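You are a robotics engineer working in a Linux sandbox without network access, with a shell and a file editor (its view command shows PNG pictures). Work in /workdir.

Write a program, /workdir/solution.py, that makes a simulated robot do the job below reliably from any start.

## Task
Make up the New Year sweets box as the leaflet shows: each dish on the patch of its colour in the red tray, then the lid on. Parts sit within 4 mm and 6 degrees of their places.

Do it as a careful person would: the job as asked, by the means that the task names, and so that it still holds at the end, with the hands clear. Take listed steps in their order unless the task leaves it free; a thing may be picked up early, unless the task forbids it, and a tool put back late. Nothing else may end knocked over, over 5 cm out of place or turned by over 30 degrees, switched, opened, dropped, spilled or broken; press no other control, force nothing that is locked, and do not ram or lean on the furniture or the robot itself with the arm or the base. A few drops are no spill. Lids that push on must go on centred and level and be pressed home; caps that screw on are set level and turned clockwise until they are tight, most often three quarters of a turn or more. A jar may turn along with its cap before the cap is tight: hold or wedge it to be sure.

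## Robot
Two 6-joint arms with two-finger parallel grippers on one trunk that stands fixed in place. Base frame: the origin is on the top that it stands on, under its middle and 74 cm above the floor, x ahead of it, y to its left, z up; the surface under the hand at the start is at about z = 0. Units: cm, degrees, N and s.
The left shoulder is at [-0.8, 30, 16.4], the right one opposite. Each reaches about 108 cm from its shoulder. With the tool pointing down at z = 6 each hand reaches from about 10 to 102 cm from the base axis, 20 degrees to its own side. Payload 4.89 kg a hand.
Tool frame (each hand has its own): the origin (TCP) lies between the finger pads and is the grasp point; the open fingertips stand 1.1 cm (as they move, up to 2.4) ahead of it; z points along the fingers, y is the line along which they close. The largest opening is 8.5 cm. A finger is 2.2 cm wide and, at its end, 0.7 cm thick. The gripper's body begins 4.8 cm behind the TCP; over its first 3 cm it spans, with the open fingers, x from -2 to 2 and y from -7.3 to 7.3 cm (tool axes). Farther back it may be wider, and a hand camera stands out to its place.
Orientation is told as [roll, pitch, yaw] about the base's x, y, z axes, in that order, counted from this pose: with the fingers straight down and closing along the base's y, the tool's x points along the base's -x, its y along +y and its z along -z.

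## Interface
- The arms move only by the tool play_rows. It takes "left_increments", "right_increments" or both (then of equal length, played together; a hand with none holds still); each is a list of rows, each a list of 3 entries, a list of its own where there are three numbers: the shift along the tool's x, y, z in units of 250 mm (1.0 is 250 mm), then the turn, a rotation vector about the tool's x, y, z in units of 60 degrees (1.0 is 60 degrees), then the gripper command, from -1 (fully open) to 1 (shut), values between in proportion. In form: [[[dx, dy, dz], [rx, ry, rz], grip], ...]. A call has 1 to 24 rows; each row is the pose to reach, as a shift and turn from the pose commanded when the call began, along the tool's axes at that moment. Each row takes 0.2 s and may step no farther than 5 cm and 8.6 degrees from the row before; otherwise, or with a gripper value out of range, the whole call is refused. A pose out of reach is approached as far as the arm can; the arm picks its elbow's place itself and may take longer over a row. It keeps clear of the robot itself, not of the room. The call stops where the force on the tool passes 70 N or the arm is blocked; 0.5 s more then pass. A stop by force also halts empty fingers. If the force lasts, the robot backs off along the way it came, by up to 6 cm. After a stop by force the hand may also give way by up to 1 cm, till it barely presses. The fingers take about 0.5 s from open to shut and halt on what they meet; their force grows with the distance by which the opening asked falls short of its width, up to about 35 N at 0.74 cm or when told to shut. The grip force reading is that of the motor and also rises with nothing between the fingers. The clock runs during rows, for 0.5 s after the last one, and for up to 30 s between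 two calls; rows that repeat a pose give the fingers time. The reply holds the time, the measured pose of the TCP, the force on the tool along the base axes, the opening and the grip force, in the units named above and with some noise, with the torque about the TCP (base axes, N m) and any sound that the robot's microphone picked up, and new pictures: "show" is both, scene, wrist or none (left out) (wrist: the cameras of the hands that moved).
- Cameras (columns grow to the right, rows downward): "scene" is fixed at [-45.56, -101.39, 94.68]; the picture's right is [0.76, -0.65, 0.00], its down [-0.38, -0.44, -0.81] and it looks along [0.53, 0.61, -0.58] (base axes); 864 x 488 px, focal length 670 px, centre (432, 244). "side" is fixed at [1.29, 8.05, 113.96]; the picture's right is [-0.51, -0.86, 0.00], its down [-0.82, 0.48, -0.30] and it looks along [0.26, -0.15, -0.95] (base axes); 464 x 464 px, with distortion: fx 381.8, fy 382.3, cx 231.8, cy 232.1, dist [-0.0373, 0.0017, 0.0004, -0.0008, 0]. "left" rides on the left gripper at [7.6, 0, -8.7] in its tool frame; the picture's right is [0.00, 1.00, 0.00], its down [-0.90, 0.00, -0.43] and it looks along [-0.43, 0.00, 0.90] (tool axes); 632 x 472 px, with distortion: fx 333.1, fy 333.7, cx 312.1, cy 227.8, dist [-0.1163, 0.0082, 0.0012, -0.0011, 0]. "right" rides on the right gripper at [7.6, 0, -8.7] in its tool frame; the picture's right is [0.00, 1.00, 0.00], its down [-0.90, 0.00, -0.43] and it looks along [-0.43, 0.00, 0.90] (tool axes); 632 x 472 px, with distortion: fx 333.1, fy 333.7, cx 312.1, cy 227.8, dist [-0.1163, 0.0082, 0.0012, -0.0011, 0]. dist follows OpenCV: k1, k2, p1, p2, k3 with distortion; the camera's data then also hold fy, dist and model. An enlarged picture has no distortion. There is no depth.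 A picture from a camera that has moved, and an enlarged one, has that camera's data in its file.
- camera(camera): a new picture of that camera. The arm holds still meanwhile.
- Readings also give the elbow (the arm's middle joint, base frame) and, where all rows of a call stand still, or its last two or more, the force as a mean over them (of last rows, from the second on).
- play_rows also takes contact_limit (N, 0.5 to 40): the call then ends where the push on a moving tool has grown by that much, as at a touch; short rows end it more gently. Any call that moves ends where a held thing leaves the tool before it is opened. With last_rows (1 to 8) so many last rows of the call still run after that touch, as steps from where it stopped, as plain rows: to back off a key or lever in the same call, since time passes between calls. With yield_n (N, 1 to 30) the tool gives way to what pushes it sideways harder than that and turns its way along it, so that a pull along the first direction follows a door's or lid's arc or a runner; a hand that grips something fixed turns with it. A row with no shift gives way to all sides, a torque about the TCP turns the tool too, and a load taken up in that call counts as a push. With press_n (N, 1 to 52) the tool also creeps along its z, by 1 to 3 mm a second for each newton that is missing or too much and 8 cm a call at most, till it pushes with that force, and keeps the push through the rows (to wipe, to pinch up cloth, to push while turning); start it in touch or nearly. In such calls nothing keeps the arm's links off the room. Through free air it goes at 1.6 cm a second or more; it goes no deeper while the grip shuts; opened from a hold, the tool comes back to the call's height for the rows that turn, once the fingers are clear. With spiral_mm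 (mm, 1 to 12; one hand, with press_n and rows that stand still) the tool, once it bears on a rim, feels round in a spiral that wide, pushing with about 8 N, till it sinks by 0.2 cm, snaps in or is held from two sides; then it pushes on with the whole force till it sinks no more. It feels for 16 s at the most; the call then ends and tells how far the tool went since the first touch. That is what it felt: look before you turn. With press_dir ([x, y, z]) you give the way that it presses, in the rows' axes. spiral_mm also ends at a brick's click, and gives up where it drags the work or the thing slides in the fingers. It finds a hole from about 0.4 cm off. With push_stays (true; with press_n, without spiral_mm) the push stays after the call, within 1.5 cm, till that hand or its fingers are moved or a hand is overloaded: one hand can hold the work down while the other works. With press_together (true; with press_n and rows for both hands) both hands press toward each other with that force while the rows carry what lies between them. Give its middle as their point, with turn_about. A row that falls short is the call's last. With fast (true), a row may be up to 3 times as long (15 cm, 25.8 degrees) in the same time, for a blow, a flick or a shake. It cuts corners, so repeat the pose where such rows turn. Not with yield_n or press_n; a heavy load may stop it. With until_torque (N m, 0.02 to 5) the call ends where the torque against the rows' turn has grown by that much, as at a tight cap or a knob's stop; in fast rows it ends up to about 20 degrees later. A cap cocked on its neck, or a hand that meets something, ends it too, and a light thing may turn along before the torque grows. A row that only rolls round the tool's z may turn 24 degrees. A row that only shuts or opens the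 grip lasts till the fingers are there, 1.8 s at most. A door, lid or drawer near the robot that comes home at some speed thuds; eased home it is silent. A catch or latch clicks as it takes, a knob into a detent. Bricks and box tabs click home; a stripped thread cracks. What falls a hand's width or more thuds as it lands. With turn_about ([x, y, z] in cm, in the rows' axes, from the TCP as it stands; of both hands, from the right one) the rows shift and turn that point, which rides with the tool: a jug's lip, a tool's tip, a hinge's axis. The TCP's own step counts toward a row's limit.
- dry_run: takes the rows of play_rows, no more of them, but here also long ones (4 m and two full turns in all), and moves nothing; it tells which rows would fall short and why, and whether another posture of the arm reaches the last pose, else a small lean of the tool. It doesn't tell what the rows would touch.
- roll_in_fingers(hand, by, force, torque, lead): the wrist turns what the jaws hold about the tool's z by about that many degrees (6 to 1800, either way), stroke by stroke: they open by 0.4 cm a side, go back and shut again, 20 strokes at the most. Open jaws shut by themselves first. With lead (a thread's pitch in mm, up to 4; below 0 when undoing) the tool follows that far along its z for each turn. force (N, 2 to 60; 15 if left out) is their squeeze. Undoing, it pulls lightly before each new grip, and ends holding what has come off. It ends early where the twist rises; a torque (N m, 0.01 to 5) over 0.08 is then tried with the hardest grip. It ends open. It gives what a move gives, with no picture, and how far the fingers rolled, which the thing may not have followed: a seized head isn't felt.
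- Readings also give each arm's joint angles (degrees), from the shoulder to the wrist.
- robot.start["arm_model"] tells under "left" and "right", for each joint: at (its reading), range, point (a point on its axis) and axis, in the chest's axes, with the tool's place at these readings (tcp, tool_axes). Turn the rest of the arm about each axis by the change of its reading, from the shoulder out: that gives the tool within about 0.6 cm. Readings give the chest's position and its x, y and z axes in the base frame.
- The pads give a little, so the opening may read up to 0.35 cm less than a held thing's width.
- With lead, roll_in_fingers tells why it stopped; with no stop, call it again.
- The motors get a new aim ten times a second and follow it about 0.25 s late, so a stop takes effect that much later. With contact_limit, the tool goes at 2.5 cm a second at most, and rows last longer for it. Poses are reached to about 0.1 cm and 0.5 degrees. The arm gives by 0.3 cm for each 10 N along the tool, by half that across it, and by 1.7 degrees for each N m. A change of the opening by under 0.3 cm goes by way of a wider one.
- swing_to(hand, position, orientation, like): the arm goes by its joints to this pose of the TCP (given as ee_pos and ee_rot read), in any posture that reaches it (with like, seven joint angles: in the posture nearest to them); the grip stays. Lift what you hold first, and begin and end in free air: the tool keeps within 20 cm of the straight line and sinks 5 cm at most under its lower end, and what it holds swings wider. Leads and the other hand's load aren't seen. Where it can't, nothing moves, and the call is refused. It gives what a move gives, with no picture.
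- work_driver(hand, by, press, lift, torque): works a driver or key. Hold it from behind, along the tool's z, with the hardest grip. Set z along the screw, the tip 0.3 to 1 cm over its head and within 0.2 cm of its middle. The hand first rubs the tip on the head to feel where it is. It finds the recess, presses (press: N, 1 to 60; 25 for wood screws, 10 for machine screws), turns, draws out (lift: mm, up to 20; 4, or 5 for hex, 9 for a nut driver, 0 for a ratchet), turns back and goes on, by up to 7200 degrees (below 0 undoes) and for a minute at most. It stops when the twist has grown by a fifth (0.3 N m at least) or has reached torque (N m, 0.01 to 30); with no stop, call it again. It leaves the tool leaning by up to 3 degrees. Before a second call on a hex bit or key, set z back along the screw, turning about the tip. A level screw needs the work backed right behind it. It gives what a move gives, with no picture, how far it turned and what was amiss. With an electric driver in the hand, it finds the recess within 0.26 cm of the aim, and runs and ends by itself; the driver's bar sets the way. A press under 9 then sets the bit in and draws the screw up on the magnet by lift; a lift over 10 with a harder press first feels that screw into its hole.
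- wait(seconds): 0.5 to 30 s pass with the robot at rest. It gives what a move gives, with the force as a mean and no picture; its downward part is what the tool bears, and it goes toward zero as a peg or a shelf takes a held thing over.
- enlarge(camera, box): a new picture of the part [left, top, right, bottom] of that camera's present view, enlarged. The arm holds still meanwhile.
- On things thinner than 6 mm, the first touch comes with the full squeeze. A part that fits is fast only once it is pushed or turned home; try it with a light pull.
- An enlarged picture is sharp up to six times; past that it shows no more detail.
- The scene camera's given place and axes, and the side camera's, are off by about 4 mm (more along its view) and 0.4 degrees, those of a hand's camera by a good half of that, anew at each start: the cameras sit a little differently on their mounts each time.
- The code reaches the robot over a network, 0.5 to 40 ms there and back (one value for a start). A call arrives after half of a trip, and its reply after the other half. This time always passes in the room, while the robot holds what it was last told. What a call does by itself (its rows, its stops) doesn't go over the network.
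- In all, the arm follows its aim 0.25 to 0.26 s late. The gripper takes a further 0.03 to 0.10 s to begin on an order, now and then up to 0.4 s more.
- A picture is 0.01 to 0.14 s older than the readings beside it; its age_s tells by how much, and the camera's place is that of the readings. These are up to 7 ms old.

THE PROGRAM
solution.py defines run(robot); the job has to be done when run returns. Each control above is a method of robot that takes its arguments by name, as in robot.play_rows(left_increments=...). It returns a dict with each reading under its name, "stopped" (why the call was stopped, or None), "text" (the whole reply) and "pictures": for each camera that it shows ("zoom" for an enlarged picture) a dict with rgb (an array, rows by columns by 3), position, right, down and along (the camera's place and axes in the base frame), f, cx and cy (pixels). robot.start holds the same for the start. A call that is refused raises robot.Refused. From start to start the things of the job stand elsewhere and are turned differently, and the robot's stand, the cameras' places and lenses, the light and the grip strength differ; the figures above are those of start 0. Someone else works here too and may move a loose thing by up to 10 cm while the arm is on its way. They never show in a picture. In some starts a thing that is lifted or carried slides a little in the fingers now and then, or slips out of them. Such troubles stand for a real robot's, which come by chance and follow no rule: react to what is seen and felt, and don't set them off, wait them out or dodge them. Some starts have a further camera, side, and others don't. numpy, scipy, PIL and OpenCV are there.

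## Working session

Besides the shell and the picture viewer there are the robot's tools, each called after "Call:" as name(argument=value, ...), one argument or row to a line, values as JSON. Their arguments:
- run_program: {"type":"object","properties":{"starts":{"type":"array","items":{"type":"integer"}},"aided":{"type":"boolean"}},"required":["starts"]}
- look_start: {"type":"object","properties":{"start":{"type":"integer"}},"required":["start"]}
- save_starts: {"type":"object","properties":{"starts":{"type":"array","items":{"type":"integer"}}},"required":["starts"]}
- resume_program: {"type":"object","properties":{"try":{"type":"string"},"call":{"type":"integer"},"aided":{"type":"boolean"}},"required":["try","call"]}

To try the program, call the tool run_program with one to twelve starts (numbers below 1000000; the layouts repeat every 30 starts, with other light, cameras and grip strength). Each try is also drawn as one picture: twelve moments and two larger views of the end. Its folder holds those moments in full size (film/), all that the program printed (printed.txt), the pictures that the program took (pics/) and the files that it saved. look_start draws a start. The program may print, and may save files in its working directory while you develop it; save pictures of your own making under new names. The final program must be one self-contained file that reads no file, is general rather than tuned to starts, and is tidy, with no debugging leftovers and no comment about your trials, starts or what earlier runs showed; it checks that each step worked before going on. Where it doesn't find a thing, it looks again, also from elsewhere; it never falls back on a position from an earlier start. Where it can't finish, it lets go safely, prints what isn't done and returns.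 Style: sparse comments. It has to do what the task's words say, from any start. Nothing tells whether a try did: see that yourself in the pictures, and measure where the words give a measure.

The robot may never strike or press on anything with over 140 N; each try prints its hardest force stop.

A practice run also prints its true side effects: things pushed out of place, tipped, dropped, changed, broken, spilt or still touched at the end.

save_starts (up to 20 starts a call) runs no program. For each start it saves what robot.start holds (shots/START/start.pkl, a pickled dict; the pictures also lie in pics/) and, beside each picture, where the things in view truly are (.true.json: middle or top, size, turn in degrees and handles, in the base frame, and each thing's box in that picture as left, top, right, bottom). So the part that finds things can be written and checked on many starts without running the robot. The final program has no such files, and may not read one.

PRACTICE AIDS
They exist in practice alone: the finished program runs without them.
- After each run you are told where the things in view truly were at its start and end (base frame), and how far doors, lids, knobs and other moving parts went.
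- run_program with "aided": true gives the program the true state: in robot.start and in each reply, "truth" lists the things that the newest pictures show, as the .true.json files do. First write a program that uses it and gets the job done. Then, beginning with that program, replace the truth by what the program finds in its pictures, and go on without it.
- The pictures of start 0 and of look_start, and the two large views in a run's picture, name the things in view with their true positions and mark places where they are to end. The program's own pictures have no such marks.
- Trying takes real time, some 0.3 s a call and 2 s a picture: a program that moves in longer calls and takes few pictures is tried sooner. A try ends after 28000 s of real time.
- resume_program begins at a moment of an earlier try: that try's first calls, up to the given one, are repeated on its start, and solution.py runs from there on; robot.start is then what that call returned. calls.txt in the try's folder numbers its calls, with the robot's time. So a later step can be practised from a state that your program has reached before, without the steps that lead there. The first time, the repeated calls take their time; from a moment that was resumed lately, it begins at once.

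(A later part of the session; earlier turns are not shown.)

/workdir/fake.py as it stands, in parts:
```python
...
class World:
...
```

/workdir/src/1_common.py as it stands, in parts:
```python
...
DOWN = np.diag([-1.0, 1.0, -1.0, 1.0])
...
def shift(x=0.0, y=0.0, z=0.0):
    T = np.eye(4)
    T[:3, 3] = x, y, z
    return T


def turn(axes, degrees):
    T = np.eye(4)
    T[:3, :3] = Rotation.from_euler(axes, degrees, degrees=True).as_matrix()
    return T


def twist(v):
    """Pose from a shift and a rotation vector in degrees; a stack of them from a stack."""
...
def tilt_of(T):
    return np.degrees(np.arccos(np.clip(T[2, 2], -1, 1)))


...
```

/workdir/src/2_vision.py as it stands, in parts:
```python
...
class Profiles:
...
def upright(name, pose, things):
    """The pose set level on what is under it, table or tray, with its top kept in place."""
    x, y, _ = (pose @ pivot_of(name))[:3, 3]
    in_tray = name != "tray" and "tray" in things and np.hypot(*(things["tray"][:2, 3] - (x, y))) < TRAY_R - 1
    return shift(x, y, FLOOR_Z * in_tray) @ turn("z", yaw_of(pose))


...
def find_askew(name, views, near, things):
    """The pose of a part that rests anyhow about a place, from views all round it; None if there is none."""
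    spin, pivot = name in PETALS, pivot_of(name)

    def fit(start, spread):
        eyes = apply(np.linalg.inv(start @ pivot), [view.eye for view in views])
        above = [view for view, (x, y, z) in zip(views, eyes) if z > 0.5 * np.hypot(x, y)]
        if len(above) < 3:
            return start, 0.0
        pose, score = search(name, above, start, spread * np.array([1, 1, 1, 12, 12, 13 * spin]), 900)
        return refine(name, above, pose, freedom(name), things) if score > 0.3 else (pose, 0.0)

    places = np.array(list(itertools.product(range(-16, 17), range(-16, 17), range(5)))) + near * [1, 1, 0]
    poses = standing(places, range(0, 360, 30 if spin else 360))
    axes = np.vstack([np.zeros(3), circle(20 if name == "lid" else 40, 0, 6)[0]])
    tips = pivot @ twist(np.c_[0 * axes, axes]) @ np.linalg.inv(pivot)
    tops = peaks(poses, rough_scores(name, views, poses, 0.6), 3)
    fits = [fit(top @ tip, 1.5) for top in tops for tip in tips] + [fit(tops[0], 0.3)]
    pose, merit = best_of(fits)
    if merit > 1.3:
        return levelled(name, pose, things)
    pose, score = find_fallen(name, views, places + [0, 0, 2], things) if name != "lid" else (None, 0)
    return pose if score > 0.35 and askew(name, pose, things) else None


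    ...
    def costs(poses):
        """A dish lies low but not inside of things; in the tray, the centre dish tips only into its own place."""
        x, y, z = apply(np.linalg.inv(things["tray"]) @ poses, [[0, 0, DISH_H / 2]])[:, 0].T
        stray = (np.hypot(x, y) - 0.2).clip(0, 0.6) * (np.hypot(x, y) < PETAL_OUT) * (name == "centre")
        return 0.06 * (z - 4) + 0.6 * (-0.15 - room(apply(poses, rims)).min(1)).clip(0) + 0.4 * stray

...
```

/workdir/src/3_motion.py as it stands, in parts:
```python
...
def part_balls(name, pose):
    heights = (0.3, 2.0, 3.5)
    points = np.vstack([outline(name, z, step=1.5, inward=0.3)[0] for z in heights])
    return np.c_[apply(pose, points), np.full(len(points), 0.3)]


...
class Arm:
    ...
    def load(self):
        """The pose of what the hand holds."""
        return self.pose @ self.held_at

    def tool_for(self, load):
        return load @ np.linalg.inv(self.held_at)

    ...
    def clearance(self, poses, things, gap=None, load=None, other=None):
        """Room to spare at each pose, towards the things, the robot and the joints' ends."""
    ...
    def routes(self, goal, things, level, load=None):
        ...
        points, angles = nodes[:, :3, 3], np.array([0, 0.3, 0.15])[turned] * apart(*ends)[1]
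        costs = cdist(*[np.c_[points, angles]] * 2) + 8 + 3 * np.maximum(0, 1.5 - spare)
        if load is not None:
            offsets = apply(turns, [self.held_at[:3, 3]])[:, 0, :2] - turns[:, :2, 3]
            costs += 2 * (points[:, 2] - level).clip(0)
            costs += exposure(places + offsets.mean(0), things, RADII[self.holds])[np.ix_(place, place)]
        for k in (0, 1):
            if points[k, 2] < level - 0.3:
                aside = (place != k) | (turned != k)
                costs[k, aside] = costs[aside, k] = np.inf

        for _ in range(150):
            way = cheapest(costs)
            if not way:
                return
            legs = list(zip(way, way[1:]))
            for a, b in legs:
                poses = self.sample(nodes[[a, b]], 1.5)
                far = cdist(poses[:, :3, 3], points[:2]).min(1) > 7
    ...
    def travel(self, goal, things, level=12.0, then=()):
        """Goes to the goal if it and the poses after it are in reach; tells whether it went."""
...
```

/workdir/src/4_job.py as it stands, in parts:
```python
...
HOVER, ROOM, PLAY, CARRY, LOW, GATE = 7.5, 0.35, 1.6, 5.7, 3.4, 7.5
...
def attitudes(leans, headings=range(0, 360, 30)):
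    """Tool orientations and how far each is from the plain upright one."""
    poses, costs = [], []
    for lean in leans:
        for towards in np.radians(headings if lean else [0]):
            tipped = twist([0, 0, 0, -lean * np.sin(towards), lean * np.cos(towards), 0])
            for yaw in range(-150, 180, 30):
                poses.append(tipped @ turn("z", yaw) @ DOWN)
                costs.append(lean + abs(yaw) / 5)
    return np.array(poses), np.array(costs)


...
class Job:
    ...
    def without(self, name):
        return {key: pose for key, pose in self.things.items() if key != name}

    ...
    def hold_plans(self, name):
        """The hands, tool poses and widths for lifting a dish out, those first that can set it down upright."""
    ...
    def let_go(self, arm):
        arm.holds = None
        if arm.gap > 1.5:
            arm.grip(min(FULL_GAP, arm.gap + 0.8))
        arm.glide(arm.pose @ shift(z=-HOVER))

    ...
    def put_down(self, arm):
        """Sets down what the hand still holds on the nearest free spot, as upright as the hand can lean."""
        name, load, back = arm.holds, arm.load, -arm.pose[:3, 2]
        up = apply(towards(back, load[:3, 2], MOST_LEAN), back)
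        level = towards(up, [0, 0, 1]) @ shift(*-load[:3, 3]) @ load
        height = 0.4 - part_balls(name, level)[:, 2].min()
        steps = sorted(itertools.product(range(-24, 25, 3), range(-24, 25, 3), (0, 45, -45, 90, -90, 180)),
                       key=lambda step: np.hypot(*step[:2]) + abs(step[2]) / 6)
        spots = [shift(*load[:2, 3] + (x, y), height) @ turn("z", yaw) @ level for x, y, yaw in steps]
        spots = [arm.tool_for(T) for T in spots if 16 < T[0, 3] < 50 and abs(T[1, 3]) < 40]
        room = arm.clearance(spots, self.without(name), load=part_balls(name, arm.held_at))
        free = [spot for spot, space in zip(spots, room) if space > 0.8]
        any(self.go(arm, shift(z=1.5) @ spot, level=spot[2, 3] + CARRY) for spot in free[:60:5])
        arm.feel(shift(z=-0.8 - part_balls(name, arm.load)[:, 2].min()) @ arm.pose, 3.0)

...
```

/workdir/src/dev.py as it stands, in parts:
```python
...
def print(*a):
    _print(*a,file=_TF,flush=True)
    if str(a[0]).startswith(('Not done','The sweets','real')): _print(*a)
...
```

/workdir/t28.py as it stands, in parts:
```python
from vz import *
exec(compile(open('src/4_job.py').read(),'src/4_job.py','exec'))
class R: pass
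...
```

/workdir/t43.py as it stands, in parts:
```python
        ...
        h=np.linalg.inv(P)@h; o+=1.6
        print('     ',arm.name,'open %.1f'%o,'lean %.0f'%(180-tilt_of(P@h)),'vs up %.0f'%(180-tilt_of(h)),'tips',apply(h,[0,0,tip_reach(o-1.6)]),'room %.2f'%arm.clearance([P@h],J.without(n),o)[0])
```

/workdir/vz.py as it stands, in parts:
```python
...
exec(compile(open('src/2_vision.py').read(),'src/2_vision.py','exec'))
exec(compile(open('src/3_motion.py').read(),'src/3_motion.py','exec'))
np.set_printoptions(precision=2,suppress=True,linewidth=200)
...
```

```bash
cd /workdir && sed -n 300,345p runs/032_start10/trace.txt | cut -c1-220; tail -30 runs/032_start10/calls.txt | cut -c1-250; cat fake.py
```

```text
  [125] t=1182 call 570 look right inspect/study/views_of [32.3 -9.2 19.5] gap 0.0
    target centre NOT SEEN
  [126] t=1190 call 574 look right inspect/study/views_of [32.2 -4.4 19.6] gap 0.0
    target centre NOT SEEN
  [127] t=1196 call 577 look right inspect/study/views_round [ 33.2 -18.8  16.5] gap 0.0
  [128] t=1201 call 580 look right inspect/study/views_round [ 41.9 -14.6  15.1] gap 0.0
  [129] t=1204 call 583 look right inspect/study/views_round [41.3 -3.  17.5] gap 0.0
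  [130] t=1209 call 586 look right inspect/study/views_round [33.4  5.  16.5] gap 0.0
  [131] t=1221 call 592 look left inspect/study/views_round [22.6 -0.5 18. ] gap 0.03
    STUDY centre 9 views to 131 [0.59 0.55] [30.92 -7.1   2.5 ] tilt 43  ERR [ 0.11  0.09 -0.02] yaw -0.0 tilt 43.3/52 58s
lift_out ['centre'] t=1221
recover ['right'] t=1276
put_down ['right'] t=1276
      touch right to [ 19.79 -18.24   3.1 ] at [ 19.89 -18.13   4.63] ['contact_limit'] F [0.7, 0.3, 0.5] M [0.01, -0.06, 0.02] gap 5.64 stopped in row 5 (right hand): the force on the tool changed by as muc []
inspect ['centre'] t=1285
    no way right [ 24.85 -19.07  16.82] yaw 0 lean 180
    no way right [ 22.45 -19.07  28.58] yaw 0 lean 180
    no way right [ 23.45 -21.49  16.82] yaw -60 lean 180
    no way right [ 23.45 -16.64  16.82] yaw 60 lean 180
the right arm finds no way back
pick ['centre'] t=1285
    no way right [ 22.01 -19.08  12.2 ] yaw 4 lean 180
    no way right [ 22.01 -19.08  12.2 ] yaw 19 lean 180
    no way right [ 22.01 -19.08  12.2 ] yaw 34 lean 180
    no way right [ 22.01 -19.08  12.2 ] yaw -11 lean 180
    no way right [ 22.01 -19.08  12.2 ] yaw 49 lean 180
    no way right [ 22.01 -19.08  12.2 ] yaw 64 lean 180
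slide ['centre'] t=1287
    no way right [ 22.04 -19.07  13.67] yaw 0 lean 180
    no way right [ 22.04 -19.07  13.67] yaw -30 lean 180
    no way right [ 22.04 -19.07  13.67] yaw 0 lean 180
    no way right [ 22.04 -19.07  13.67] yaw -30 lean 180
    no way right [ 22.04 -19.07  13.67] yaw 0 lean 180
    no way right [ 22.04 -19.07  13.67] yaw -30 lean 180
    no way right [ 22.04 -19.07  13.67] yaw 0 lean 180
    no way right [ 22.04 -19.07  13.67] yaw -30 lean 180
    no way right [ 22.04 -19.07  13.67] yaw 0 lean 180
    no way right [ 22.04 -19.07  13.67] yaw -30 lean 180
    no way right [ 22.04 -19.07  13.67] yaw 0 lean 180
    no way right [ 22.04 -19.07  13.67] yaw -30 lean 180
inspect ['centre'] t=1294
    no way right [ 24.85 -19.07  16.82] yaw 0 lean 180
    no way right [ 22.45 -19.07  28.58] yaw 0 lean 180
    no way right [ 23.45 -21.49  16.82] yaw -60 lean 180
    no way right [ 23.45 -16.64  16.82] yaw 60 lean 180
the right arm finds no way back
591 1220.6 s play_rows
592 1220.6 s camera
593 1252.1 s play_rows
594 1253.4 s dry_run
595 1255.7 s play_rows
596 1259.5 s play_rows
597 1259.6 s dry_run
598 1263.3 s play_rows
599 1267.0 s play_rows
600 1268.2 s play_rows
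601 1273.5 s play_rows
602 1274.6 s play_rows
603 1275.7 s play_rows
604 1276.4 s dry_run
605 1277.5 s play_rows
606 1279.9 s play_rows
607 1281.0 s play_rows
608 1282.6 s play_rows
609 1283.7 s play_rows
610 1284.8 s play_rows
611 1287.4 s play_rows
612 1293.9 s play_rows
613 1299.0 s play_rows
614 1304.6 s play_rows
615 1310.5 s play_rows
616 1317.2 s play_rows
617 1322.8 s play_rows
618 1329.0 s play_rows
619 1334.2 s play_rows
620 1340.3 s play_rows
"""kinematic stand-in: checks the planning logic on the saved layouts"""
import sys,pickle,time
for f in ('1_common.py','3_motion.py','4_job.py'): exec(compile(open('src/'+f).read(),f,'exec'))
_s=open('src/stub_vision.py').read(); exec(_s[:_s.index('class View')])
_s=open('src/2_vision.py').read(); exec(_s[_s.index('def upright'):_s.index('def best_of')]); exec(_s[_s.index('def pivot_of'):_s.index('def search')])
from lay2 import L
np.set_printoptions(precision=1,suppress=True,linewidth=200)
class View:
    def __init__(s,hand,pic,tool,gap,mount): s.hand=hand; s.tool=tool; s.eye=apply(tool,CAMERA_AT)
def find(name,v,things,closely=False):
    T=W.T[name]; p=apply(np.linalg.inv(v.tool),T[:3,3]+[0,0,3.8])-CAMERA_AT
    z=p@[-.43,0,.9]; u,w=p[1]/z*333,p@[-.9,0,-.43]/z*333
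    return T.copy() if z>0 and abs(u)<290 and -210<w<(170 if abs(u)<110 else 60) else None
def fit_held(name,v,guess,things): return guess
def refine(name,v,pose,sig,things): return pose,2
def freedom(n): return None
def find_askew(n,V,near,th): return W.T[n].copy()
def with_tray_at(pose,things): return things|{'tray':pose}
def fit_mounts(views,tray): return {k:np.zeros(6) for k in ('left','right')},tray,1
def find_leaflet(views): return W.T['leaflet'],2
def table_corner(v): return np.array([70,W.T['tray'][1,3]+59])
class World:
    class Refused(Exception): pass
    def __init__(s,k):
        s.start=pickle.load(open(f'shots/{k}/start.pkl','rb')); s.T={}; s.held={}; s.rd=dict(s.start); s.calls=0; s.t=0; s.exp=[0,0]; s.minroom=9
        for n in TRUE_NAME:
            T,_=true_pose(n,list(L[k].values())); s.T[n]=T if T is not None else shift(32,2 if k!=20 else -3) if k!=17 else shift(32,12)
    def camera(s,camera): return {'pictures':{camera:None}}
    def dry_run(s,**k): return {'text':''}
    def play_rows(s,**k):
        h='left' if 'left_increments' in k else 'right'; rows=k[h+'_increments']; s.calls+=1; s.t+=0.5+0.2*len(rows)
        P0=shift(*s.rd[h+'_ee_pos'])@turn('xyz',s.rd[h+'_ee_rot'])@DOWN; last=P0; stop=None
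        assert len(rows)<=24
        for r in rows:
            P=P0@twist(np.r_[np.array(r[0])*25,np.array(r[1])*60]); d,a=apart(last,P)
            assert d<=5 and a<=8.6,(d,a)
            if h in s.held:
                n,H=s.held[h]; s.T[n]=P@H
                if np.linalg.norm((s.T[n]-s.T['tray'])[:2,3])>1 or n in PETALS:
                    for m in ORDER+('tray',):
                        if m!=n and to_thing(m,s.T[m],apply(at_height(s.T[n],0),outline(n,1.0,1.0,0.6)[0])).min()<0: s.exp[m=='tray']+=np.linalg.norm((P-last)[:2,3])
                if 'contact_limit' in k or 'press_n' in k:
                    fl=0.6*(np.linalg.norm((s.T[n]-s.T['tray'])[:2,3])<9)
                    if s.T[n][2,3]<fl: P=shift(z=fl-s.T[n][2,3])@P; s.T[n]=P@H; stop='touch'
            elif s.rd[h+'_finger_gap']<0.1 and ('contact_limit' in k or 'press_n' in k):
                tip=apply(P,lowest_tip(P)); n=min(ORDER,key=lambda n:np.linalg.norm(s.T[n][:2,3]-tip[:2]))
                if tip[2]<3.8: P=shift(z=3.8-tip[2])@P; stop='touch'
                if 'press_n' in k: s.T[n]=shift(*(P-last)[:2,3]*0.75)@s.T[n]
            last=P
        gap=4.25*(1-rows[-1][2])
        if gap<0.1:
            for n in ORDER:
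                if h not in s.held and s.rd[h+'_finger_gap']>1 and np.linalg.norm(apply(s.T[n],grips_of(n)[0][:3,3])-P[:3,3])<0.5: s.held[h]=n,np.linalg.inv(P)@s.T[n]
            if h in s.held: gap=width_of(s.held[h][0])
        elif h in s.held:
            n=s.held.pop(h)[0]; s.T[n]=upright(n,s.T[n],s.T)
        s.rd[h+'_ee_pos']=P[:3,3]; s.rd[h+'_ee_rot']=Rotation.from_matrix((P@DOWN)[:3,:3]).as_euler('xyz',degrees=True); s.rd[h+'_finger_gap']=gap
        return dict(s.rd,stopped=stop)
EV=[]
def wrapm(c,n,f):
    o=getattr(c,n)
    def g(self,*a,**k):
        t=time.time(); r=o(self,*a,**k); f(self,a,k,r,time.time()-t); return r
    setattr(c,n,g)
wrapm(Job,'slide',lambda s,a,k,r,t:EV.append('S'))
wrapm(Job,'pick',lambda s,a,k,r,t:EV.append(' '+a[0][:2]+':'+r.name[0] if r else ' -'))
wrapm(Job,'go',lambda s,a,k,r,t:EV.append(('' if r else '!')+('g' if r and a[0].holds in PETALS and len(k.get('then',()))>1 else '')+(f'[{t:.0f}s]' if t>1.5 else '')))
_vr=Job.views_round
def vr(s,*a):
    for v in _vr(s,*a): EV.append('v'+v.hand[0]); yield v
Job.views_round=vr
wrapm(Job,'inspect',lambda s,a,k,r,t:EV.append('I'))
if __name__=='__main__':
  for k in (map(int,sys.argv[1:]) if sys.argv[1:] else range(30)):
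    W=World(k); EV.clear(); t0=time.time(); print(k,end=' ')
    run(W); print('   ',''.join(EV),'| calls',W.calls,'t %.0f'%W.t,'over dishes %.0f tray %.0f'%tuple(W.exp),'cpu %.0f'%(time.time()-t0),flush=True)
```

```bash
cd /workdir && export OMP_NUM_THREADS=1 OPENBLAS_NUM_THREADS=1 && ls runs/032_start10/film | head -20; cat t44.py | head -40; tail -5 runs/032_start10/printed.txt
```

```text
00_0s.png
01_36s.png
02_78s.png
03_142s.png
04_202s.png
05_284s.png
06_399s.png
07_584s.png
08_824s.png
09_985s.png
10_1163s.png
11_1340s.png
from cases2 import *
import sys,vz
for k in eval(sys.argv[1]):
    n,V,t,th,base=case(k); t0=time.time(); near=np.array(t['centre'])+[4.3,-3.2,0]
    places = np.array(list(itertools.product(range(-16, 17), range(-16, 17), range(5)))) + near * [1, 1, 0]
    bo=vz.best_of; A=[]
    def b(f):
        A[:]=sorted(f,key=lambda x:-x[1]); return A[0]
    vz.best_of=b
    P,s=find_fallen(n,V,places+[0,0,2],th); vz.best_of=bo
    print(k,n,'true',t['centre'],t['tilt'],'%.0fs'%(time.time()-t0))
    for P,s in A[:4]: print('    ',err(n,P,t),'tilt %.0f'%tilt_of(P),'axis',P[:3,2],'score %.2f'%s,flush=True)
Not done: centre, lid
real 2560 s cpu 727 s looks 132
```

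View /workdir/runs/032_start10/film.png

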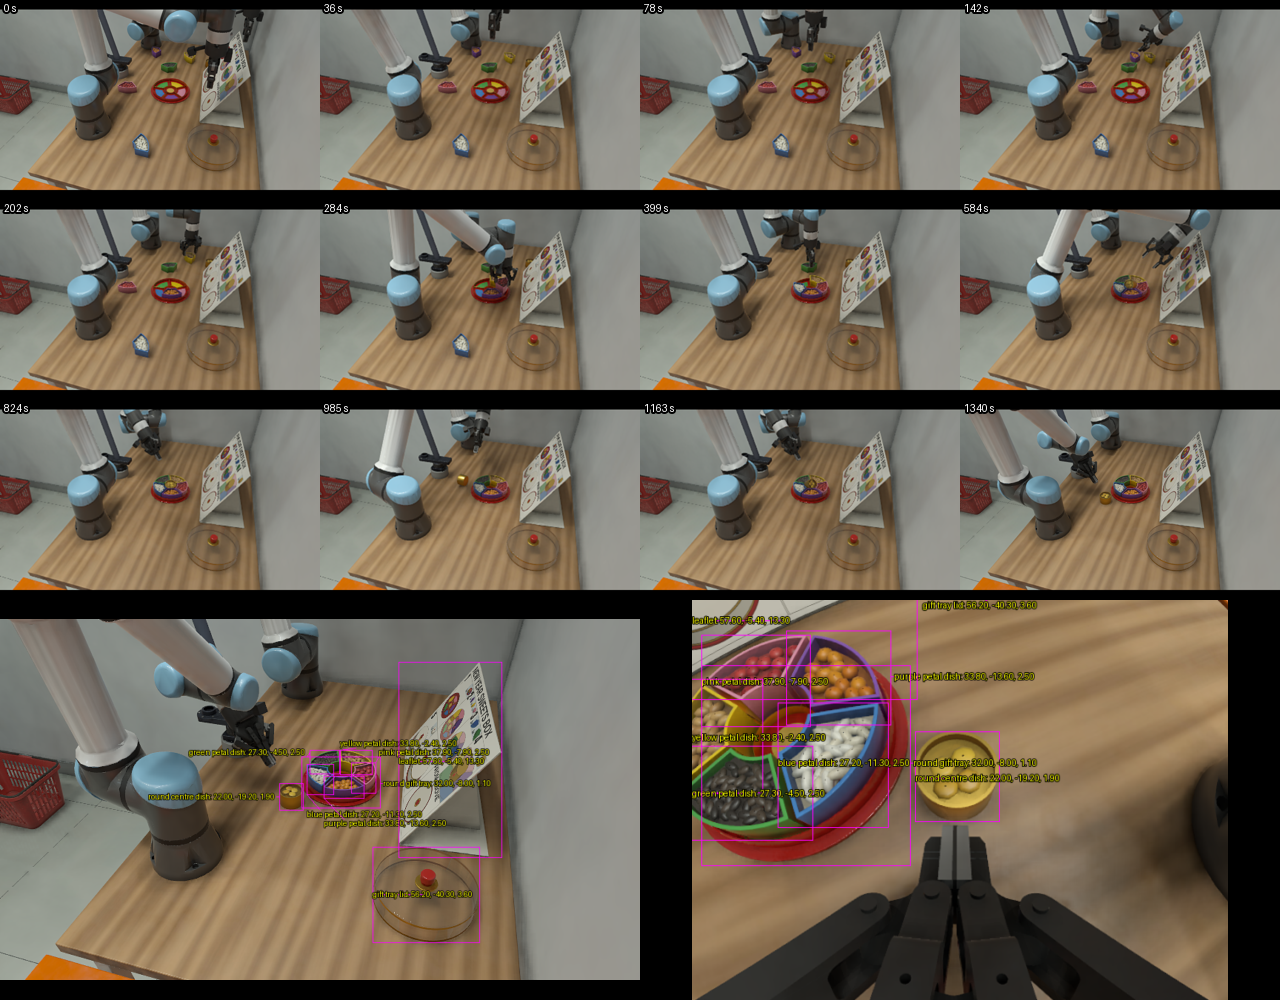

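```bash
cd /workdir && export OMP_NUM_THREADS=1 OPENBLAS_NUM_THREADS=1 && cat > t45.py <<'E'
"""how often is an arm stuck after put_down with a leaning hand"""
import sys,pickle,time
sys.argv=sys.argv[:1]
exec(open('fake.py').read().split("EV=[]")[0])
LOG=pickle.load(open('runs/032_start10/log.pkl','rb')); th=LOG[131]['things']
rng=np.random.default_rng(1); stuck=0; N=0
for trial in range(60):
    W=World(10); J=Job(W); J.things=dict(th); arm=J.arms[trial%2]
    def setp(a,P):
        for rd in (W.rd,a.readings):
            rd[a.name+'_ee_pos']=P[:3,3]; rd[a.name+'_ee_rot']=Rotation.from_matrix((P@DOWN)[:3,:3]).as_euler('xyz',degrees=True); rd[a.name+'_finger_gap']=5.8
    for a in J.arms: setp(a,a.rest)
    c=th['tray'][:3,3]; h=rng.uniform(0,360)
    J.things['centre']=shift(*c,)@shift(z=4.3)@turn('zy',(0,0))@turn('yz',(rng.uniform(35,60),h))@shift(z=-1.9)
    pl=[p for p in J.hold_plans('centre') if p[0] is arm]
    if not pl: continue
    _,tk,w=pl[0]; setp(arm,shift(z=1.2)@tk); arm.holds='centre'; arm.held_at=np.linalg.inv(tk)@J.things['centre']; arm.opening=5.8
    J.put_down(arm); P=arm.pose; J.things['centre']=upright('centre',arm.load,J.things); J.let_go(arm)
    cl=arm.clearance([P,arm.pose],J.without('centre'))
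    ok=arm.travel(arm.rest,J.things); N+=1; stuck+=not ok
    if not ok or cl.min()<0: print(trial,arm.name,P[:3,3],'lean %.0f'%(180-tilt_of(P)),cl,'OK' if ok else 'STUCK',flush=True)
print(stuck,N)
E
time python3 t45.py
```

```text
0 left [26.5  7.3  2.5] lean 55 [ 0.4 -2.5] OK
2 left [ 27.2 -22.9   2.7] lean 45 [ 0.8 -3.6] STUCK
6 left [ 27.6 -23.    2.7] lean 45 [ 0.8 -3.5] STUCK
11 right [ 29.6 -23.3   2.5] lean 55 [ 0.8 -2.5] OK
14 left [ 36.  -23.    2.5] lean 55 [ 0.8 -0.4] STUCK
18 left [25.8  6.2  2.7] lean 45 [ 0.7 -3.2] STUCK
22 left [32.  -8.   3.8] lean 3 [-1.3 -0.1] STUCK
26 left [ 36.7 -23.2   2.7] lean 45 [ 0.8 -0.7] STUCK
28 left [36.1  7.3  3. ] lean 45 [ 1.2 -1.5] OK
29 right [ 20.6 -17.7   2.7] lean 45 [ 0.4 -2.4] STUCK
32 left [36.5  6.4  2.3] lean 45 [ 0.5 -1.9] OK
34 left [36.7  7.4  2.5] lean 55 [ 0.8 -3.6] STUCK
36 left [20.7  2.8  2.3] lean 45 [ 0.5 -0.9] STUCK
42 left [36.5  6.6  2.7] lean 45 [ 0.8 -1.8] OK
48 left [ 38.3 -22.    2.7] lean 45 [ 0.8 -0.3] OK
52 left [36.8  7.   2.7] lean 45 [ 0.8 -0.9] OK
56 left [ 26.1 -23.4   2.7] lean 45 [ 0.8 -3. ] STUCK
10 60
real	3m53.348s
user	3m51.954s
sys	0m0.708s
```

```bash
cd /workdir && export OMP_NUM_THREADS=1 OPENBLAS_NUM_THREADS=1 && python3 - <<'E'
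import re
p='src/3_motion.py'; s=open(p).read()
old="""                aside = (place != k) | (turned != k)
                costs[k, aside] = costs[aside, k] = np.inf
"""
new="""                # Low down, the way is straight up or down; only an empty hand may have to leave aslant.
                aside = (place != k) | (turned != k)
                costs[aside, k] = np.inf
                costs[k, aside] += 200 if load is None else np.inf
"""
assert old in s; s=s.replace(old,new); open(p,'w').write(s)
E
time python3 t45.py
```

```text
0 left [26.5  7.3  2.5] lean 55 [ 0.4 -2.5] OK
2 left [ 27.2 -22.9   2.7] lean 45 [ 0.8 -3.6] OK
6 left [ 27.6 -23.    2.7] lean 45 [ 0.8 -3.5] OK
11 right [ 29.6 -23.3   2.5] lean 55 [ 0.8 -2.5] OK
14 left [ 36.  -23.    2.5] lean 55 [ 0.8 -0.4] OK
18 left [25.8  6.2  2.7] lean 45 [ 0.7 -3.2] OK
22 left [32.  -8.   3.8] lean 3 [-1.3 -0.1] OK
26 left [ 36.7 -23.2   2.7] lean 45 [ 0.8 -0.7] OK
28 left [36.1  7.3  3. ] lean 45 [ 1.2 -1.5] OK
29 right [ 20.6 -17.7   2.7] lean 45 [ 0.4 -2.4] OK
32 left [36.5  6.4  2.3] lean 45 [ 0.5 -1.9] OK
34 left [36.7  7.4  2.5] lean 55 [ 0.8 -3.6] OK
36 left [20.7  2.8  2.3] lean 45 [ 0.5 -0.9] OK
42 left [36.5  6.6  2.7] lean 45 [ 0.8 -1.8] OK
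48 left [ 38.3 -22.    2.7] lean 45 [ 0.8 -0.3] OK
52 left [36.8  7.   2.7] lean 45 [ 0.8 -0.9] OK
56 left [ 26.1 -23.4   2.7] lean 45 [ 0.8 -3. ] OK
0 60
real	3m48.280s
user	3m47.513s
sys	0m0.600s
```

```bash
cd /workdir && export OMP_NUM_THREADS=1 OPENBLAS_NUM_THREADS=1 && python3 - <<'E'
p='src/4_job.py'; s=open(p).read()
old="""        spots = [arm.tool_for(T) for T in spots if 16 < T[0, 3] < 50 and abs(T[1, 3]) < 40]
        room = arm.clearance(spots, self.without(name), load=part_balls(name, arm.held_at))
        free = [spot for spot, space in zip(spots, room) if space > 0.8]
"""
new="""        spots = arm.tool_for(np.array([T for T in spots if 16 < T[0, 3] < 50 and abs(T[1, 3]) < 40]))
        others, balls = self.without(name), part_balls(name, arm.held_at)
        free = spots[(arm.clearance(spots, others, load=balls) > 0.8)
                     & (arm.clearance(spots @ shift(z=-HOVER), others) > 0.3)]
"""
assert old in s; s=s.replace(old,new)
old="""        for towards in np.radians(headings if lean else [0]):
            tipped = twist([0, 0, 0, -lean * np.sin(towards), lean * np.cos(towards), 0])
"""
new="""        for heading in np.radians(headings if lean else [0]):
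            tipped = twist([0, 0, 0, -lean * np.sin(heading), lean * np.cos(heading), 0])
"""
assert old in s; s=s.replace(old,new)
open(p,'w').write(s)
p='src/2_vision.py'; s=open(p).read()
old="    if merit > 1.3:\n"
new="    if merit > (1.0 if name == \"lid\" else 1.3):\n"
assert old in s; s=s.replace(old,new); open(p,'w').write(s)
E
grep -h "STUDY" runs/03[12]_*/trace.txt runs/028*/trace.txt | cut -c1-150 | sort -k2,2 -s | awk '{print}' | head -90; time python3 t45.py
```

```text
    STUDY blue 6 views to 92 [1.94 3.24] [26.96 -4.24  1.53] tilt 13  ERR [-0.03 -0.01 -0.  ] yaw 0.1 tilt 13.5/13 25s
    STUDY blue 6 views to 98 [1.9  3.28] [26.95 -4.23  1.52] tilt 13  ERR [-0.03  0.   -0.02] yaw 0.2 tilt 13.5/13 27s
    STUDY blue 10 views to 120 [0.   0.83] [18.72 -3.94  2.75] tilt 88  ERR [-0.11  0.04 -0.01] yaw -26.5 tilt 88.3/90 114s
    STUDY blue 9 views to 129 [0.   0.85] [18.81 -3.86  2.69] tilt 89  ERR [ 0.03 -0.01 -0.1 ] yaw -7.3 tilt 89.0/90 96s
    STUDY blue 9 views to 138 [0.   0.82] [18.76 -3.84  2.92] tilt 91  ERR [-0.01 -0.13  0.09] yaw 8.5 tilt 90.5/90 95s
    STUDY blue 9 views to 147 [0.   0.84] [18.74 -3.78  2.72] tilt 89  ERR [-0.04 -0.05 -0.06] yaw -11.7 tilt 88.8/90 97s
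    STUDY blue 9 views to 156 [0.   0.82] [18.54 -3.65  2.78] tilt 88  ERR [-0.02  0.04  0.04] yaw -18.5 tilt 87.8/90 91s
    STUDY blue 9 views to 165 [0.   0.84] [18.64 -3.75  2.71] tilt 88  ERR [ 0.06 -0.01 -0.04] yaw -24.5 tilt 87.9/90 101s
    STUDY blue 10 views to 111 [0.  0.8] [28.63  2.47  3.01] tilt 57  ERR [-0.01 -0.07 -0.1 ] yaw -2.4 tilt 57.5/58 122s
    STUDY blue 7 views to 118 [0.   0.74] [28.66  2.49  3.09] tilt 58  ERR [-0.01  0.03 -0.04] yaw 0.7 tilt 58.1/58 75s
    STUDY blue 10 views to 113 [0.   0.82] [19.19 -4.78  2.68] tilt 90  ERR [-0.2  -0.22 -0.12] yaw -5.2 tilt 89.7/90 111s
    STUDY blue 9 views to 122 [0.   0.84] [19.26 -4.59  2.77] tilt 90  ERR [-0.11 -0.06 -0.04] yaw -3.1 tilt 89.7/90 100s
    STUDY blue 9 views to 89 [0.   0.77] [16.76 -4.92  2.63] tilt 83  ERR [-0.01 -0.04  0.04] yaw -72.1 tilt 83.1/90 110s
    STUDY blue 8 views to 97 [0.   0.81] [16.76 -5.07  2.71] tilt 90  ERR [-0.05 -0.18 -0.09] yaw -16.9 tilt 89.5/90 94s
    STUDY centre 8 views to 68 [0.72 0.64] [32.4   3.38  2.36] tilt 42  ERR [-0.11  0.07 -0.13] yaw -0.0 tilt 42.3/50 65s
    STUDY centre 8 views to 77 [0.85 0.62] [32.64  3.25  2.52] tilt 45  ERR [-0.17  0.02 -0.03] yaw 0.0 tilt 44.7/50 58s
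    STUDY centre 8 views to 63 [1.11 0.66] [32.25  3.2   2.11] tilt 35  ERR [-0.02  0.02 -0.13] yaw -0.0 tilt 35.1/43 66s
    STUDY centre 10 views to 73 [0.82 0.62] [32.39  3.19  2.18] tilt 36  ERR [-0.04  0.03 -0.08] yaw -0.0 tilt 35.8/43 74s
    STUDY centre 7 views to 88 [0.43 2.8 ] [31.77  2.57  1.19] tilt 12  ERR [ 0.02 -0.    0.05] yaw 0.0 tilt 12.2/12 10s
    STUDY centre 7 views to 95 [0.47 2.72] [31.79  2.6   1.15] tilt 12  ERR [0.04 0.02 0.  ] yaw 0.0 tilt 12.2/12 9s
    STUDY centre 7 views to 64 [0.68 0.58] [32.82 -6.53  2.84] tilt 55  ERR [-0.07  0.2   0.03] yaw -0.0 tilt 54.9/59 61s
    STUDY centre 7 views to 72 [0.79 0.61] [32.67 -6.68  2.66] tilt 51  ERR [-0.22  0.14 -0.05] yaw -0.0 tilt 51.2/59 55s
    STUDY centre 5 views to 84 [0.37 3.74] [31.91 -7.54  1.13] tilt 10  ERR [-0.08  0.03  0.  ] yaw 0.0 tilt 9.9/10 5s
    STUDY centre 5 views to 89 [0.45 3.8 ] [31.92 -7.52  1.1 ] tilt 10  ERR [-0.08  0.05 -0.03] yaw 0.0 tilt 10.1/10 7s
    STUDY centre 9 views to 98 [0.35 0.66] [18.08 -6.34  2.66] tilt 86  ERR [ 0.02  0.03 -0.12] yaw -0.0 tilt 86.3/90 73s
    STUDY centre 9 views to 107 [0.37 0.69] [18.07 -6.24  2.67] tilt 85  ERR [ 0.01  0.11 -0.07] yaw -0.0 tilt 85.2/90 61s
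    STUDY centre 8 views to 122 [0.61 0.54] [30.83 -6.84  2.72] tilt 53  ERR [ 0.11  0.11 -0.03] yaw -0.0 tilt 52.9/52 56s
    STUDY centre 9 views to 131 [0.59 0.55] [30.92 -7.1   2.5 ] tilt 43  ERR [ 0.11  0.09 -0.02] yaw -0.0 tilt 43.3/52 58s
    STUDY centre 5 views to 68 [0.81 0.59] [32.33 13.22  2.52] tilt 45  ERR [-0.32 -0.11 -0.03] yaw 0.0 tilt 44.9/59 45s
    STUDY centre 6 views to 74 [1.11 0.58] [32.84 13.16  2.69] tilt 52  ERR [-0.25 -0.07 -0.05] yaw 0.0 tilt 52.4/59 47s
    STUDY centre 6 views to 80 [0.4  2.96] [32.21 18.29  4.37] tilt 0  ERR [ 0.01 -0.01 -0.03] yaw 0.0 tilt 0.2/0 8s
    STUDY centre 6 views to 86 [0.35 3.13] [32.23 18.31  4.39] tilt 0  ERR [ 0.03  0.01 -0.01] yaw -0.0 tilt 0.1/0 8s
    STUDY centre 6 views to 93 [1.03 0.64] [31.75 12.86  1.65] tilt 21  ERR [ 0.03  0.14 -0.18] yaw 0.0 tilt 20.9/30 42s
    STUDY centre 6 views to 99 [1.08 0.66] [31.71 13.06  1.85] tilt 27  ERR [-0.04  0.14 -0.05] yaw 0.0 tilt 26.6/30 39s
    STUDY centre 6 views to 112 [0.33 1.58] [32.31 13.47  0.89] tilt 13  ERR [ 0.15  0.96 -1.06] yaw -0.0 tilt 12.9/42 9s
    STUDY centre 6 views to 118 [0.28 1.51] [32.36 13.38  0.77] tilt 12  ERR [ 0.16  0.88 -1.18] yaw -0.0 tilt 12.4/42 10s
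    STUDY centre 7 views to 126 [1.26 0.68] [32.44 13.2   2.09] tilt 36  ERR [-0.18  0.11 -0.26] yaw 0.0 tilt 35.7/42 48s
    STUDY centre 6 views to 65 [1.   0.57] [32.6   3.1   2.68] tilt 48  ERR [-0.19 -0.06  0.06] yaw 0.0 tilt 47.7/58 52s
    STUDY centre 4 views to 69 [0.84 0.71] [32.75  2.95  2.64] tilt 46  ERR [-0.06 -0.16  0.05] yaw -0.0 tilt 46.3/58 29s
    STUDY centre 10 views to 87 [0.6  0.54] [31.07  3.22  2.84] tilt 57  ERR [ 0.11  0.02 -0.02] yaw 0.0 tilt 57.0/67 75s
    STUDY centre 10 views to 97 [0.6 0.5] [31.24  3.4   2.96] tilt 61  ERR [ 0.14  0.01 -0.01] yaw 0.0 tilt 61.0/67 80s
    STUDY centre 9 views to 114 [0.57 0.57] [30.96  2.77  2.38] tilt 42  ERR [ 0.16  0.03 -0.12] yaw 0.0 tilt 42.2/49 58s
    STUDY centre 10 views to 124 [0.53 0.53] [31.12  2.76  2.34] tilt 37  ERR [ 0.19  0.02 -0.05] yaw 0.0 tilt 37.5/49 68s
    STUDY centre 7 views to 6 [0.42 1.82] [31.67  2.99  2.04] tilt 30  ERR [ 0.08 -0.02  0.08] yaw 0.0 tilt 30.4/30 10s
    STUDY green 10 views to 115 [0.   0.73] [20.74  4.37  2.9 ] tilt 91  ERR [-0.07 -0.02  0.04] yaw -14.2 tilt 91.4/90 115s
    STUDY green 8 views to 123 [0.   0.75] [20.79  4.43  2.65] tilt 86  ERR [-0.02  0.02 -0.03] yaw 43.5 tilt 86.0/90 86s
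    STUDY green 9 views to 189 [0.   0.72] [28.77  6.92  3.25] tilt 61  ERR [-0.05  0.02 -0.05] yaw 0.8 tilt 60.8/60 88s
    STUDY green 9 views to 198 [0.   0.73] [28.73  6.97  3.03] tilt 56  ERR [ 0.    0.09 -0.14] yaw 7.3 tilt 56.2/60 98s
    STUDY green 9 views to 207 [0.   0.65] [29.66  7.65  3.49] tilt 68  ERR [-0.06  0.   -0.02] yaw 10.2 tilt 67.9/73 97s
    STUDY green 9 views to 216 [0.   0.66] [29.64  7.76  3.43] tilt 67  ERR [-0.06  0.04 -0.04] yaw 9.1 tilt 66.5/73 93s
    STUDY green 5 views to 138 [0.3  5.33] [25.76 11.77  2.02] tilt 30  ERR [-0.01 -0.06 -0.09] yaw -0.3 tilt 30.4/31 20s
    STUDY green 5 views to 143 [0.23 5.33] [25.76 11.77  2.03] tilt 30  ERR [-0.02 -0.06 -0.08] yaw -0.3 tilt 30.5/31 20s
    STUDY green 7 views to 144 [0.18 4.32] [24.61  5.12  2.16] tilt 7  ERR [-0.01 -0.04 -0.06] yaw -0.1 tilt 7.4/7 29s
    STUDY green 7 views to 151 [0.15 4.38] [24.6   5.12  2.15] tilt 7  ERR [-0.02 -0.05 -0.08] yaw -0.2 tilt 7.4/7 30s
    STUDY green 6 views to 118 [0.28 5.17] [22.33  5.82  0.6 ] tilt 0  ERR [-0.    0.07  0.  ] yaw 0.3 tilt 0.0/0 26s
    STUDY green 6 views to 124 [0.37 5.36] [22.33  5.83  0.6 ] tilt 0  ERR [0.   0.08 0.  ] yaw 0.2 tilt 0.0/0 25s
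    STUDY lid 6 views to 72 [1.9  2.47] [37.18 -2.47  2.34] tilt 13  ERR [ 0.07  0.05 -0.05] yaw 0.0 tilt 12.8/14 15s
    STUDY lid 7 views to 79 [3.03 1.72] [36.97 -2.6   2.24] tilt 12  ERR [-0.02  0.03 -0.13] yaw 0.0 tilt 11.9/14 20s
    STUDY lid 6 views to 86 [2.46 2.44] [35.53  1.93  2.64] tilt 15  ERR [-0.09 -0.01 -0.08] yaw 0.0 tilt 14.9/16 16s
    STUDY lid 7 views to 93 [2.54 2.14] [35.3   2.19  2.72] tilt 17  ERR [-0.08  0.11 -0.04] yaw 0.0 tilt 17.1/16 20s
    STUDY lid 6 views to 100 [2.9  2.11] [33.5   7.22  3.14] tilt 19  ERR [ 0.03 -0.02 -0.06] yaw 0.0 tilt 19.3/19 17s
    STUDY lid 6 views to 106 [2.67 2.43] [33.45  7.17  3.06] tilt 19  ERR [ 0.01 -0.02 -0.12] yaw 0.0 tilt 18.5/19 15s
    STUDY lid 6 views to 113 [3.01 2.47] [32.5  10.25  2.91] tilt 18  ERR [-0.02 -0.01 -0.06] yaw 0.0 tilt 17.7/18 17s
    STUDY lid 6 views to 119 [2.2  2.83] [32.69 10.24  2.84] tilt 17  ERR [ 0.05 -0.02 -0.12] yaw 0.0 tilt 17.4/18 18s
    STUDY lid 6 views to 69 [2.41 1.76] [38.53 -6.29  2.38] tilt 12  ERR [ 0.3  -0.01  0.01] yaw 0.0 tilt 11.8/15 17s
    STUDY lid 6 views to 75 [3.27 1.65] [38.07 -6.04  2.39] tilt 14  ERR [ 0.12  0.1  -0.01] yaw 0.0 tilt 13.9/15 17s
    STUDY lid 7 views to 83 [2.53 1.26] NONE  ERR [-36.3   2.8  -2.6] yaw 0.0 tilt 0.0/17 21s
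    STUDY lid 7 views to 91 [2.11 1.34] [36.04 -1.95  2.56] tilt 15  ERR [ 0.13  0.   -0.16] yaw 0.0 tilt 15.0/17 20s
    STUDY lid 7 views to 98 [2.34 1.32] [36.11 -1.76  2.62] tilt 16  ERR [ 0.14  0.08 -0.13] yaw 0.0 tilt 16.3/17 18s
    STUDY lid 6 views to 105 [5.65 2.73] [32.06  7.06  0.6 ] tilt 0  ERR [-0.04 -0.04  0.  ] yaw 0.0 tilt 0.0/0 18s
    STUDY lid 6 views to 111 [4.87 2.73] [32.07  7.06  0.6 ] tilt 0  ERR [-0.03 -0.04  0.  ] yaw 0.0 tilt 0.0/0 22s
    STUDY lid 6 views to 118 [2.95 2.27] [31.93  8.41  2.74] tilt 17  ERR [ 0.03  0.02 -0.12] yaw 0.0 tilt 16.7/17 19s
    STUDY lid 6 views to 124 [2.17 2.07] [31.97  8.49  2.69] tilt 16  ERR [ 0.07  0.07 -0.15] yaw 0.0 tilt 16.1/17 20s
    STUDY pink 7 views to 62 [0.   0.85] [42.02 -2.94  1.51] tilt 36  ERR [-0.03 -0.05 -0.11] yaw -0.8 tilt 36.2/35 85s
    STUDY pink 6 views to 69 [0.   0.88] [42.09 -2.99  1.42] tilt 33  ERR [-0.04 -0.1  -0.15] yaw -0.2 tilt 33.4/35 67s
    STUDY pink 8 views to 85 [0.   0.97] [45.07  1.    2.78] tilt 92  ERR [ 0.15 -0.05 -0.1 ] yaw -23.2 tilt 91.7/90 89s
    STUDY pink 8 views to 93 [0.   0.93] [45.15  1.06  2.85] tilt 93  ERR [ 0.23  0.03 -0.05] yaw -19.7 tilt 92.5/90 92s
    STUDY pink 4 views to 82 [0.23 4.28] [39.21  7.11  1.84] tilt 26  ERR [-0.01  0.    0.  ] yaw 0.5 tilt 26.3/26 14s
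    STUDY pink 4 views to 86 [0.23 4.08] [39.21  7.1   1.83] tilt 26  ERR [-0.01 -0.01 -0.  ] yaw 0.5 tilt 26.3/26 13s
    STUDY pink 10 views to 78 [0.   0.95] [45.44  3.04  2.76] tilt 91  ERR [ 0.09 -0.03 -0.08] yaw 7.6 tilt 90.9/90 113s
    STUDY pink 8 views to 86 [0.   0.93] [45.4   3.02  2.77] tilt 91  ERR [ 0.02  0.03 -0.08] yaw 12.7 tilt 91.1/90 90s
    STUDY pink 7 views to 58 [0.16 4.15] [33.87  1.62  1.8 ] tilt 24  ERR [ 0.01  0.05 -0.  ] yaw -0.1 tilt 24.3/24 34s
    STUDY pink 7 views to 65 [0.18 4.61] [33.88  1.61  1.75] tilt 24  ERR [ 0.02  0.04 -0.06] yaw -0.2 tilt 24.4/24 34s
    STUDY purple 6 views to 23 [1.8  4.03] [34.71 -7.81  1.3 ] tilt 11  ERR [ 0.05 -0.06 -0.02] yaw -0.8 tilt 10.8/11 24s
    STUDY purple 6 views to 29 [1.82 3.96] [34.69 -7.76  1.34] tilt 11  ERR [ 0.03 -0.03  0.02] yaw -0.6 tilt 11.5/11 24s
    STUDY purple 9 views to 26 [0.   0.84] [ 34.65 -12.74   2.77] tilt 89  ERR [-0.03 -0.2  -0.02] yaw -15.2 tilt 89.3/90 101s
    STUDY purple 9 views to 35 [0.   0.81] [ 34.93 -12.62   2.65] tilt 90  ERR [ 0.26 -0.07 -0.17] yaw -7.1 tilt 89.9/90 98s
    STUDY purple 6 views to 25 [0.1  4.45] [38.4   2.09  2.05] tilt 11  ERR [ 0.   -0.01 -0.1 ] yaw 0.0 tilt 10.8/11 25s
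    STUDY purple 6 views to 31 [0.11 4.29] [38.4   2.07  2.07] tilt 11  ERR [-0.   -0.03 -0.08] yaw -0.1 tilt 11.0/11 24s
    STUDY purple 9 views to 26 [0.   0.81] [ 35.89 -10.04   2.69] tilt 87  ERR [ 0.04 -0.15 -0.03] yaw -34.0 tilt 87.2/90 104s
0 left [ 20.5 -19.7   2.5] lean 55 [-0.4  1.2] OK
22 left [32.  -8.   3.8] lean 3 [-1.3 -0.1] OK
0 60
real	3m15.347s
user	3m14.674s
sys	0m0.548s
```

```bash
cd /workdir && for n in centre lid purple yellow pink blue green; do echo -n "$n: "; grep -h "lev $n " runs/03[012]_*/trace.txt | awk '{print $6}' | sort -n | head -40 | tr '\n' ' '; echo; done
```

```text
centre: 0.9 0.9 2.0 2.2 2.2 2.4 2.4 2.5 2.5 2.5 2.5 2.6 2.7 2.7 2.7 2.7 2.8 2.8 2.8 2.8 2.8 2.9 2.9 2.9 2.9 3.3 3.4 
lid: 0.9 0.9 1.1 1.1 1.2 1.3 1.3 1.3 1.4 1.4 1.4 1.4 1.5 1.6 2.5 2.6 
purple: 2.6 2.6 2.6 2.7 2.7 2.7 2.9 2.9 3.0 3.0 3.0 3.0 3.1 3.1 3.2 3.2 3.2 3.2 3.2 3.3 3.3 3.3 3.4 3.4 3.4 3.4 3.4 3.4 3.4 3.5 3.5 3.6 3.6 3.6 3.6 3.6 3.6 3.6 3.7 3.7 
yellow: 2.7 3.0 3.6 3.8 4.1 4.2 4.4 4.4 4.5 4.5 4.5 4.6 4.6 4.7 4.8 4.8 4.9 4.9 5.0 5.1 5.1 5.2 5.2 5.2 5.2 5.2 5.3 5.3 5.4 5.4 5.4 5.5 5.5 5.5 5.5 5.5 5.6 5.6 5.6 5.6 
pink: 2.8 3.1 3.2 3.3 3.6 3.7 3.7 3.8 3.8 3.8 3.9 3.9 3.9 3.9 3.9 3.9 3.9 4.0 4.0 4.0 4.0 4.1 4.1 4.2 4.2 4.2 4.3 4.5 4.5 4.5 4.5 4.5 4.6 4.6 4.6 4.7 4.7 4.8 4.8 4.9 
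blue: 2.4 2.4 2.6 2.7 2.7 2.8 2.8 2.8 2.8 2.8 2.8 2.8 2.9 2.9 2.9 2.9 3.0 3.0 3.0 3.0 3.1 3.1 3.1 3.3 3.3 3.3 3.3 3.3 3.3 3.4 3.4 3.4 3.4 3.5 3.5 3.5 3.6 3.6 4.1 
green: 3.5 3.5 3.6 3.6 3.7 3.7 3.7 3.8 3.8 3.9 3.9 4.0 4.0 4.1 4.1 4.1 4.1 4.2 4.2 4.2 4.3 4.3 4.3 4.3 4.4 4.4 4.4 4.5 4.5 4.5 4.6 4.6 4.6 4.7 4.7 5.0 5.2 
```

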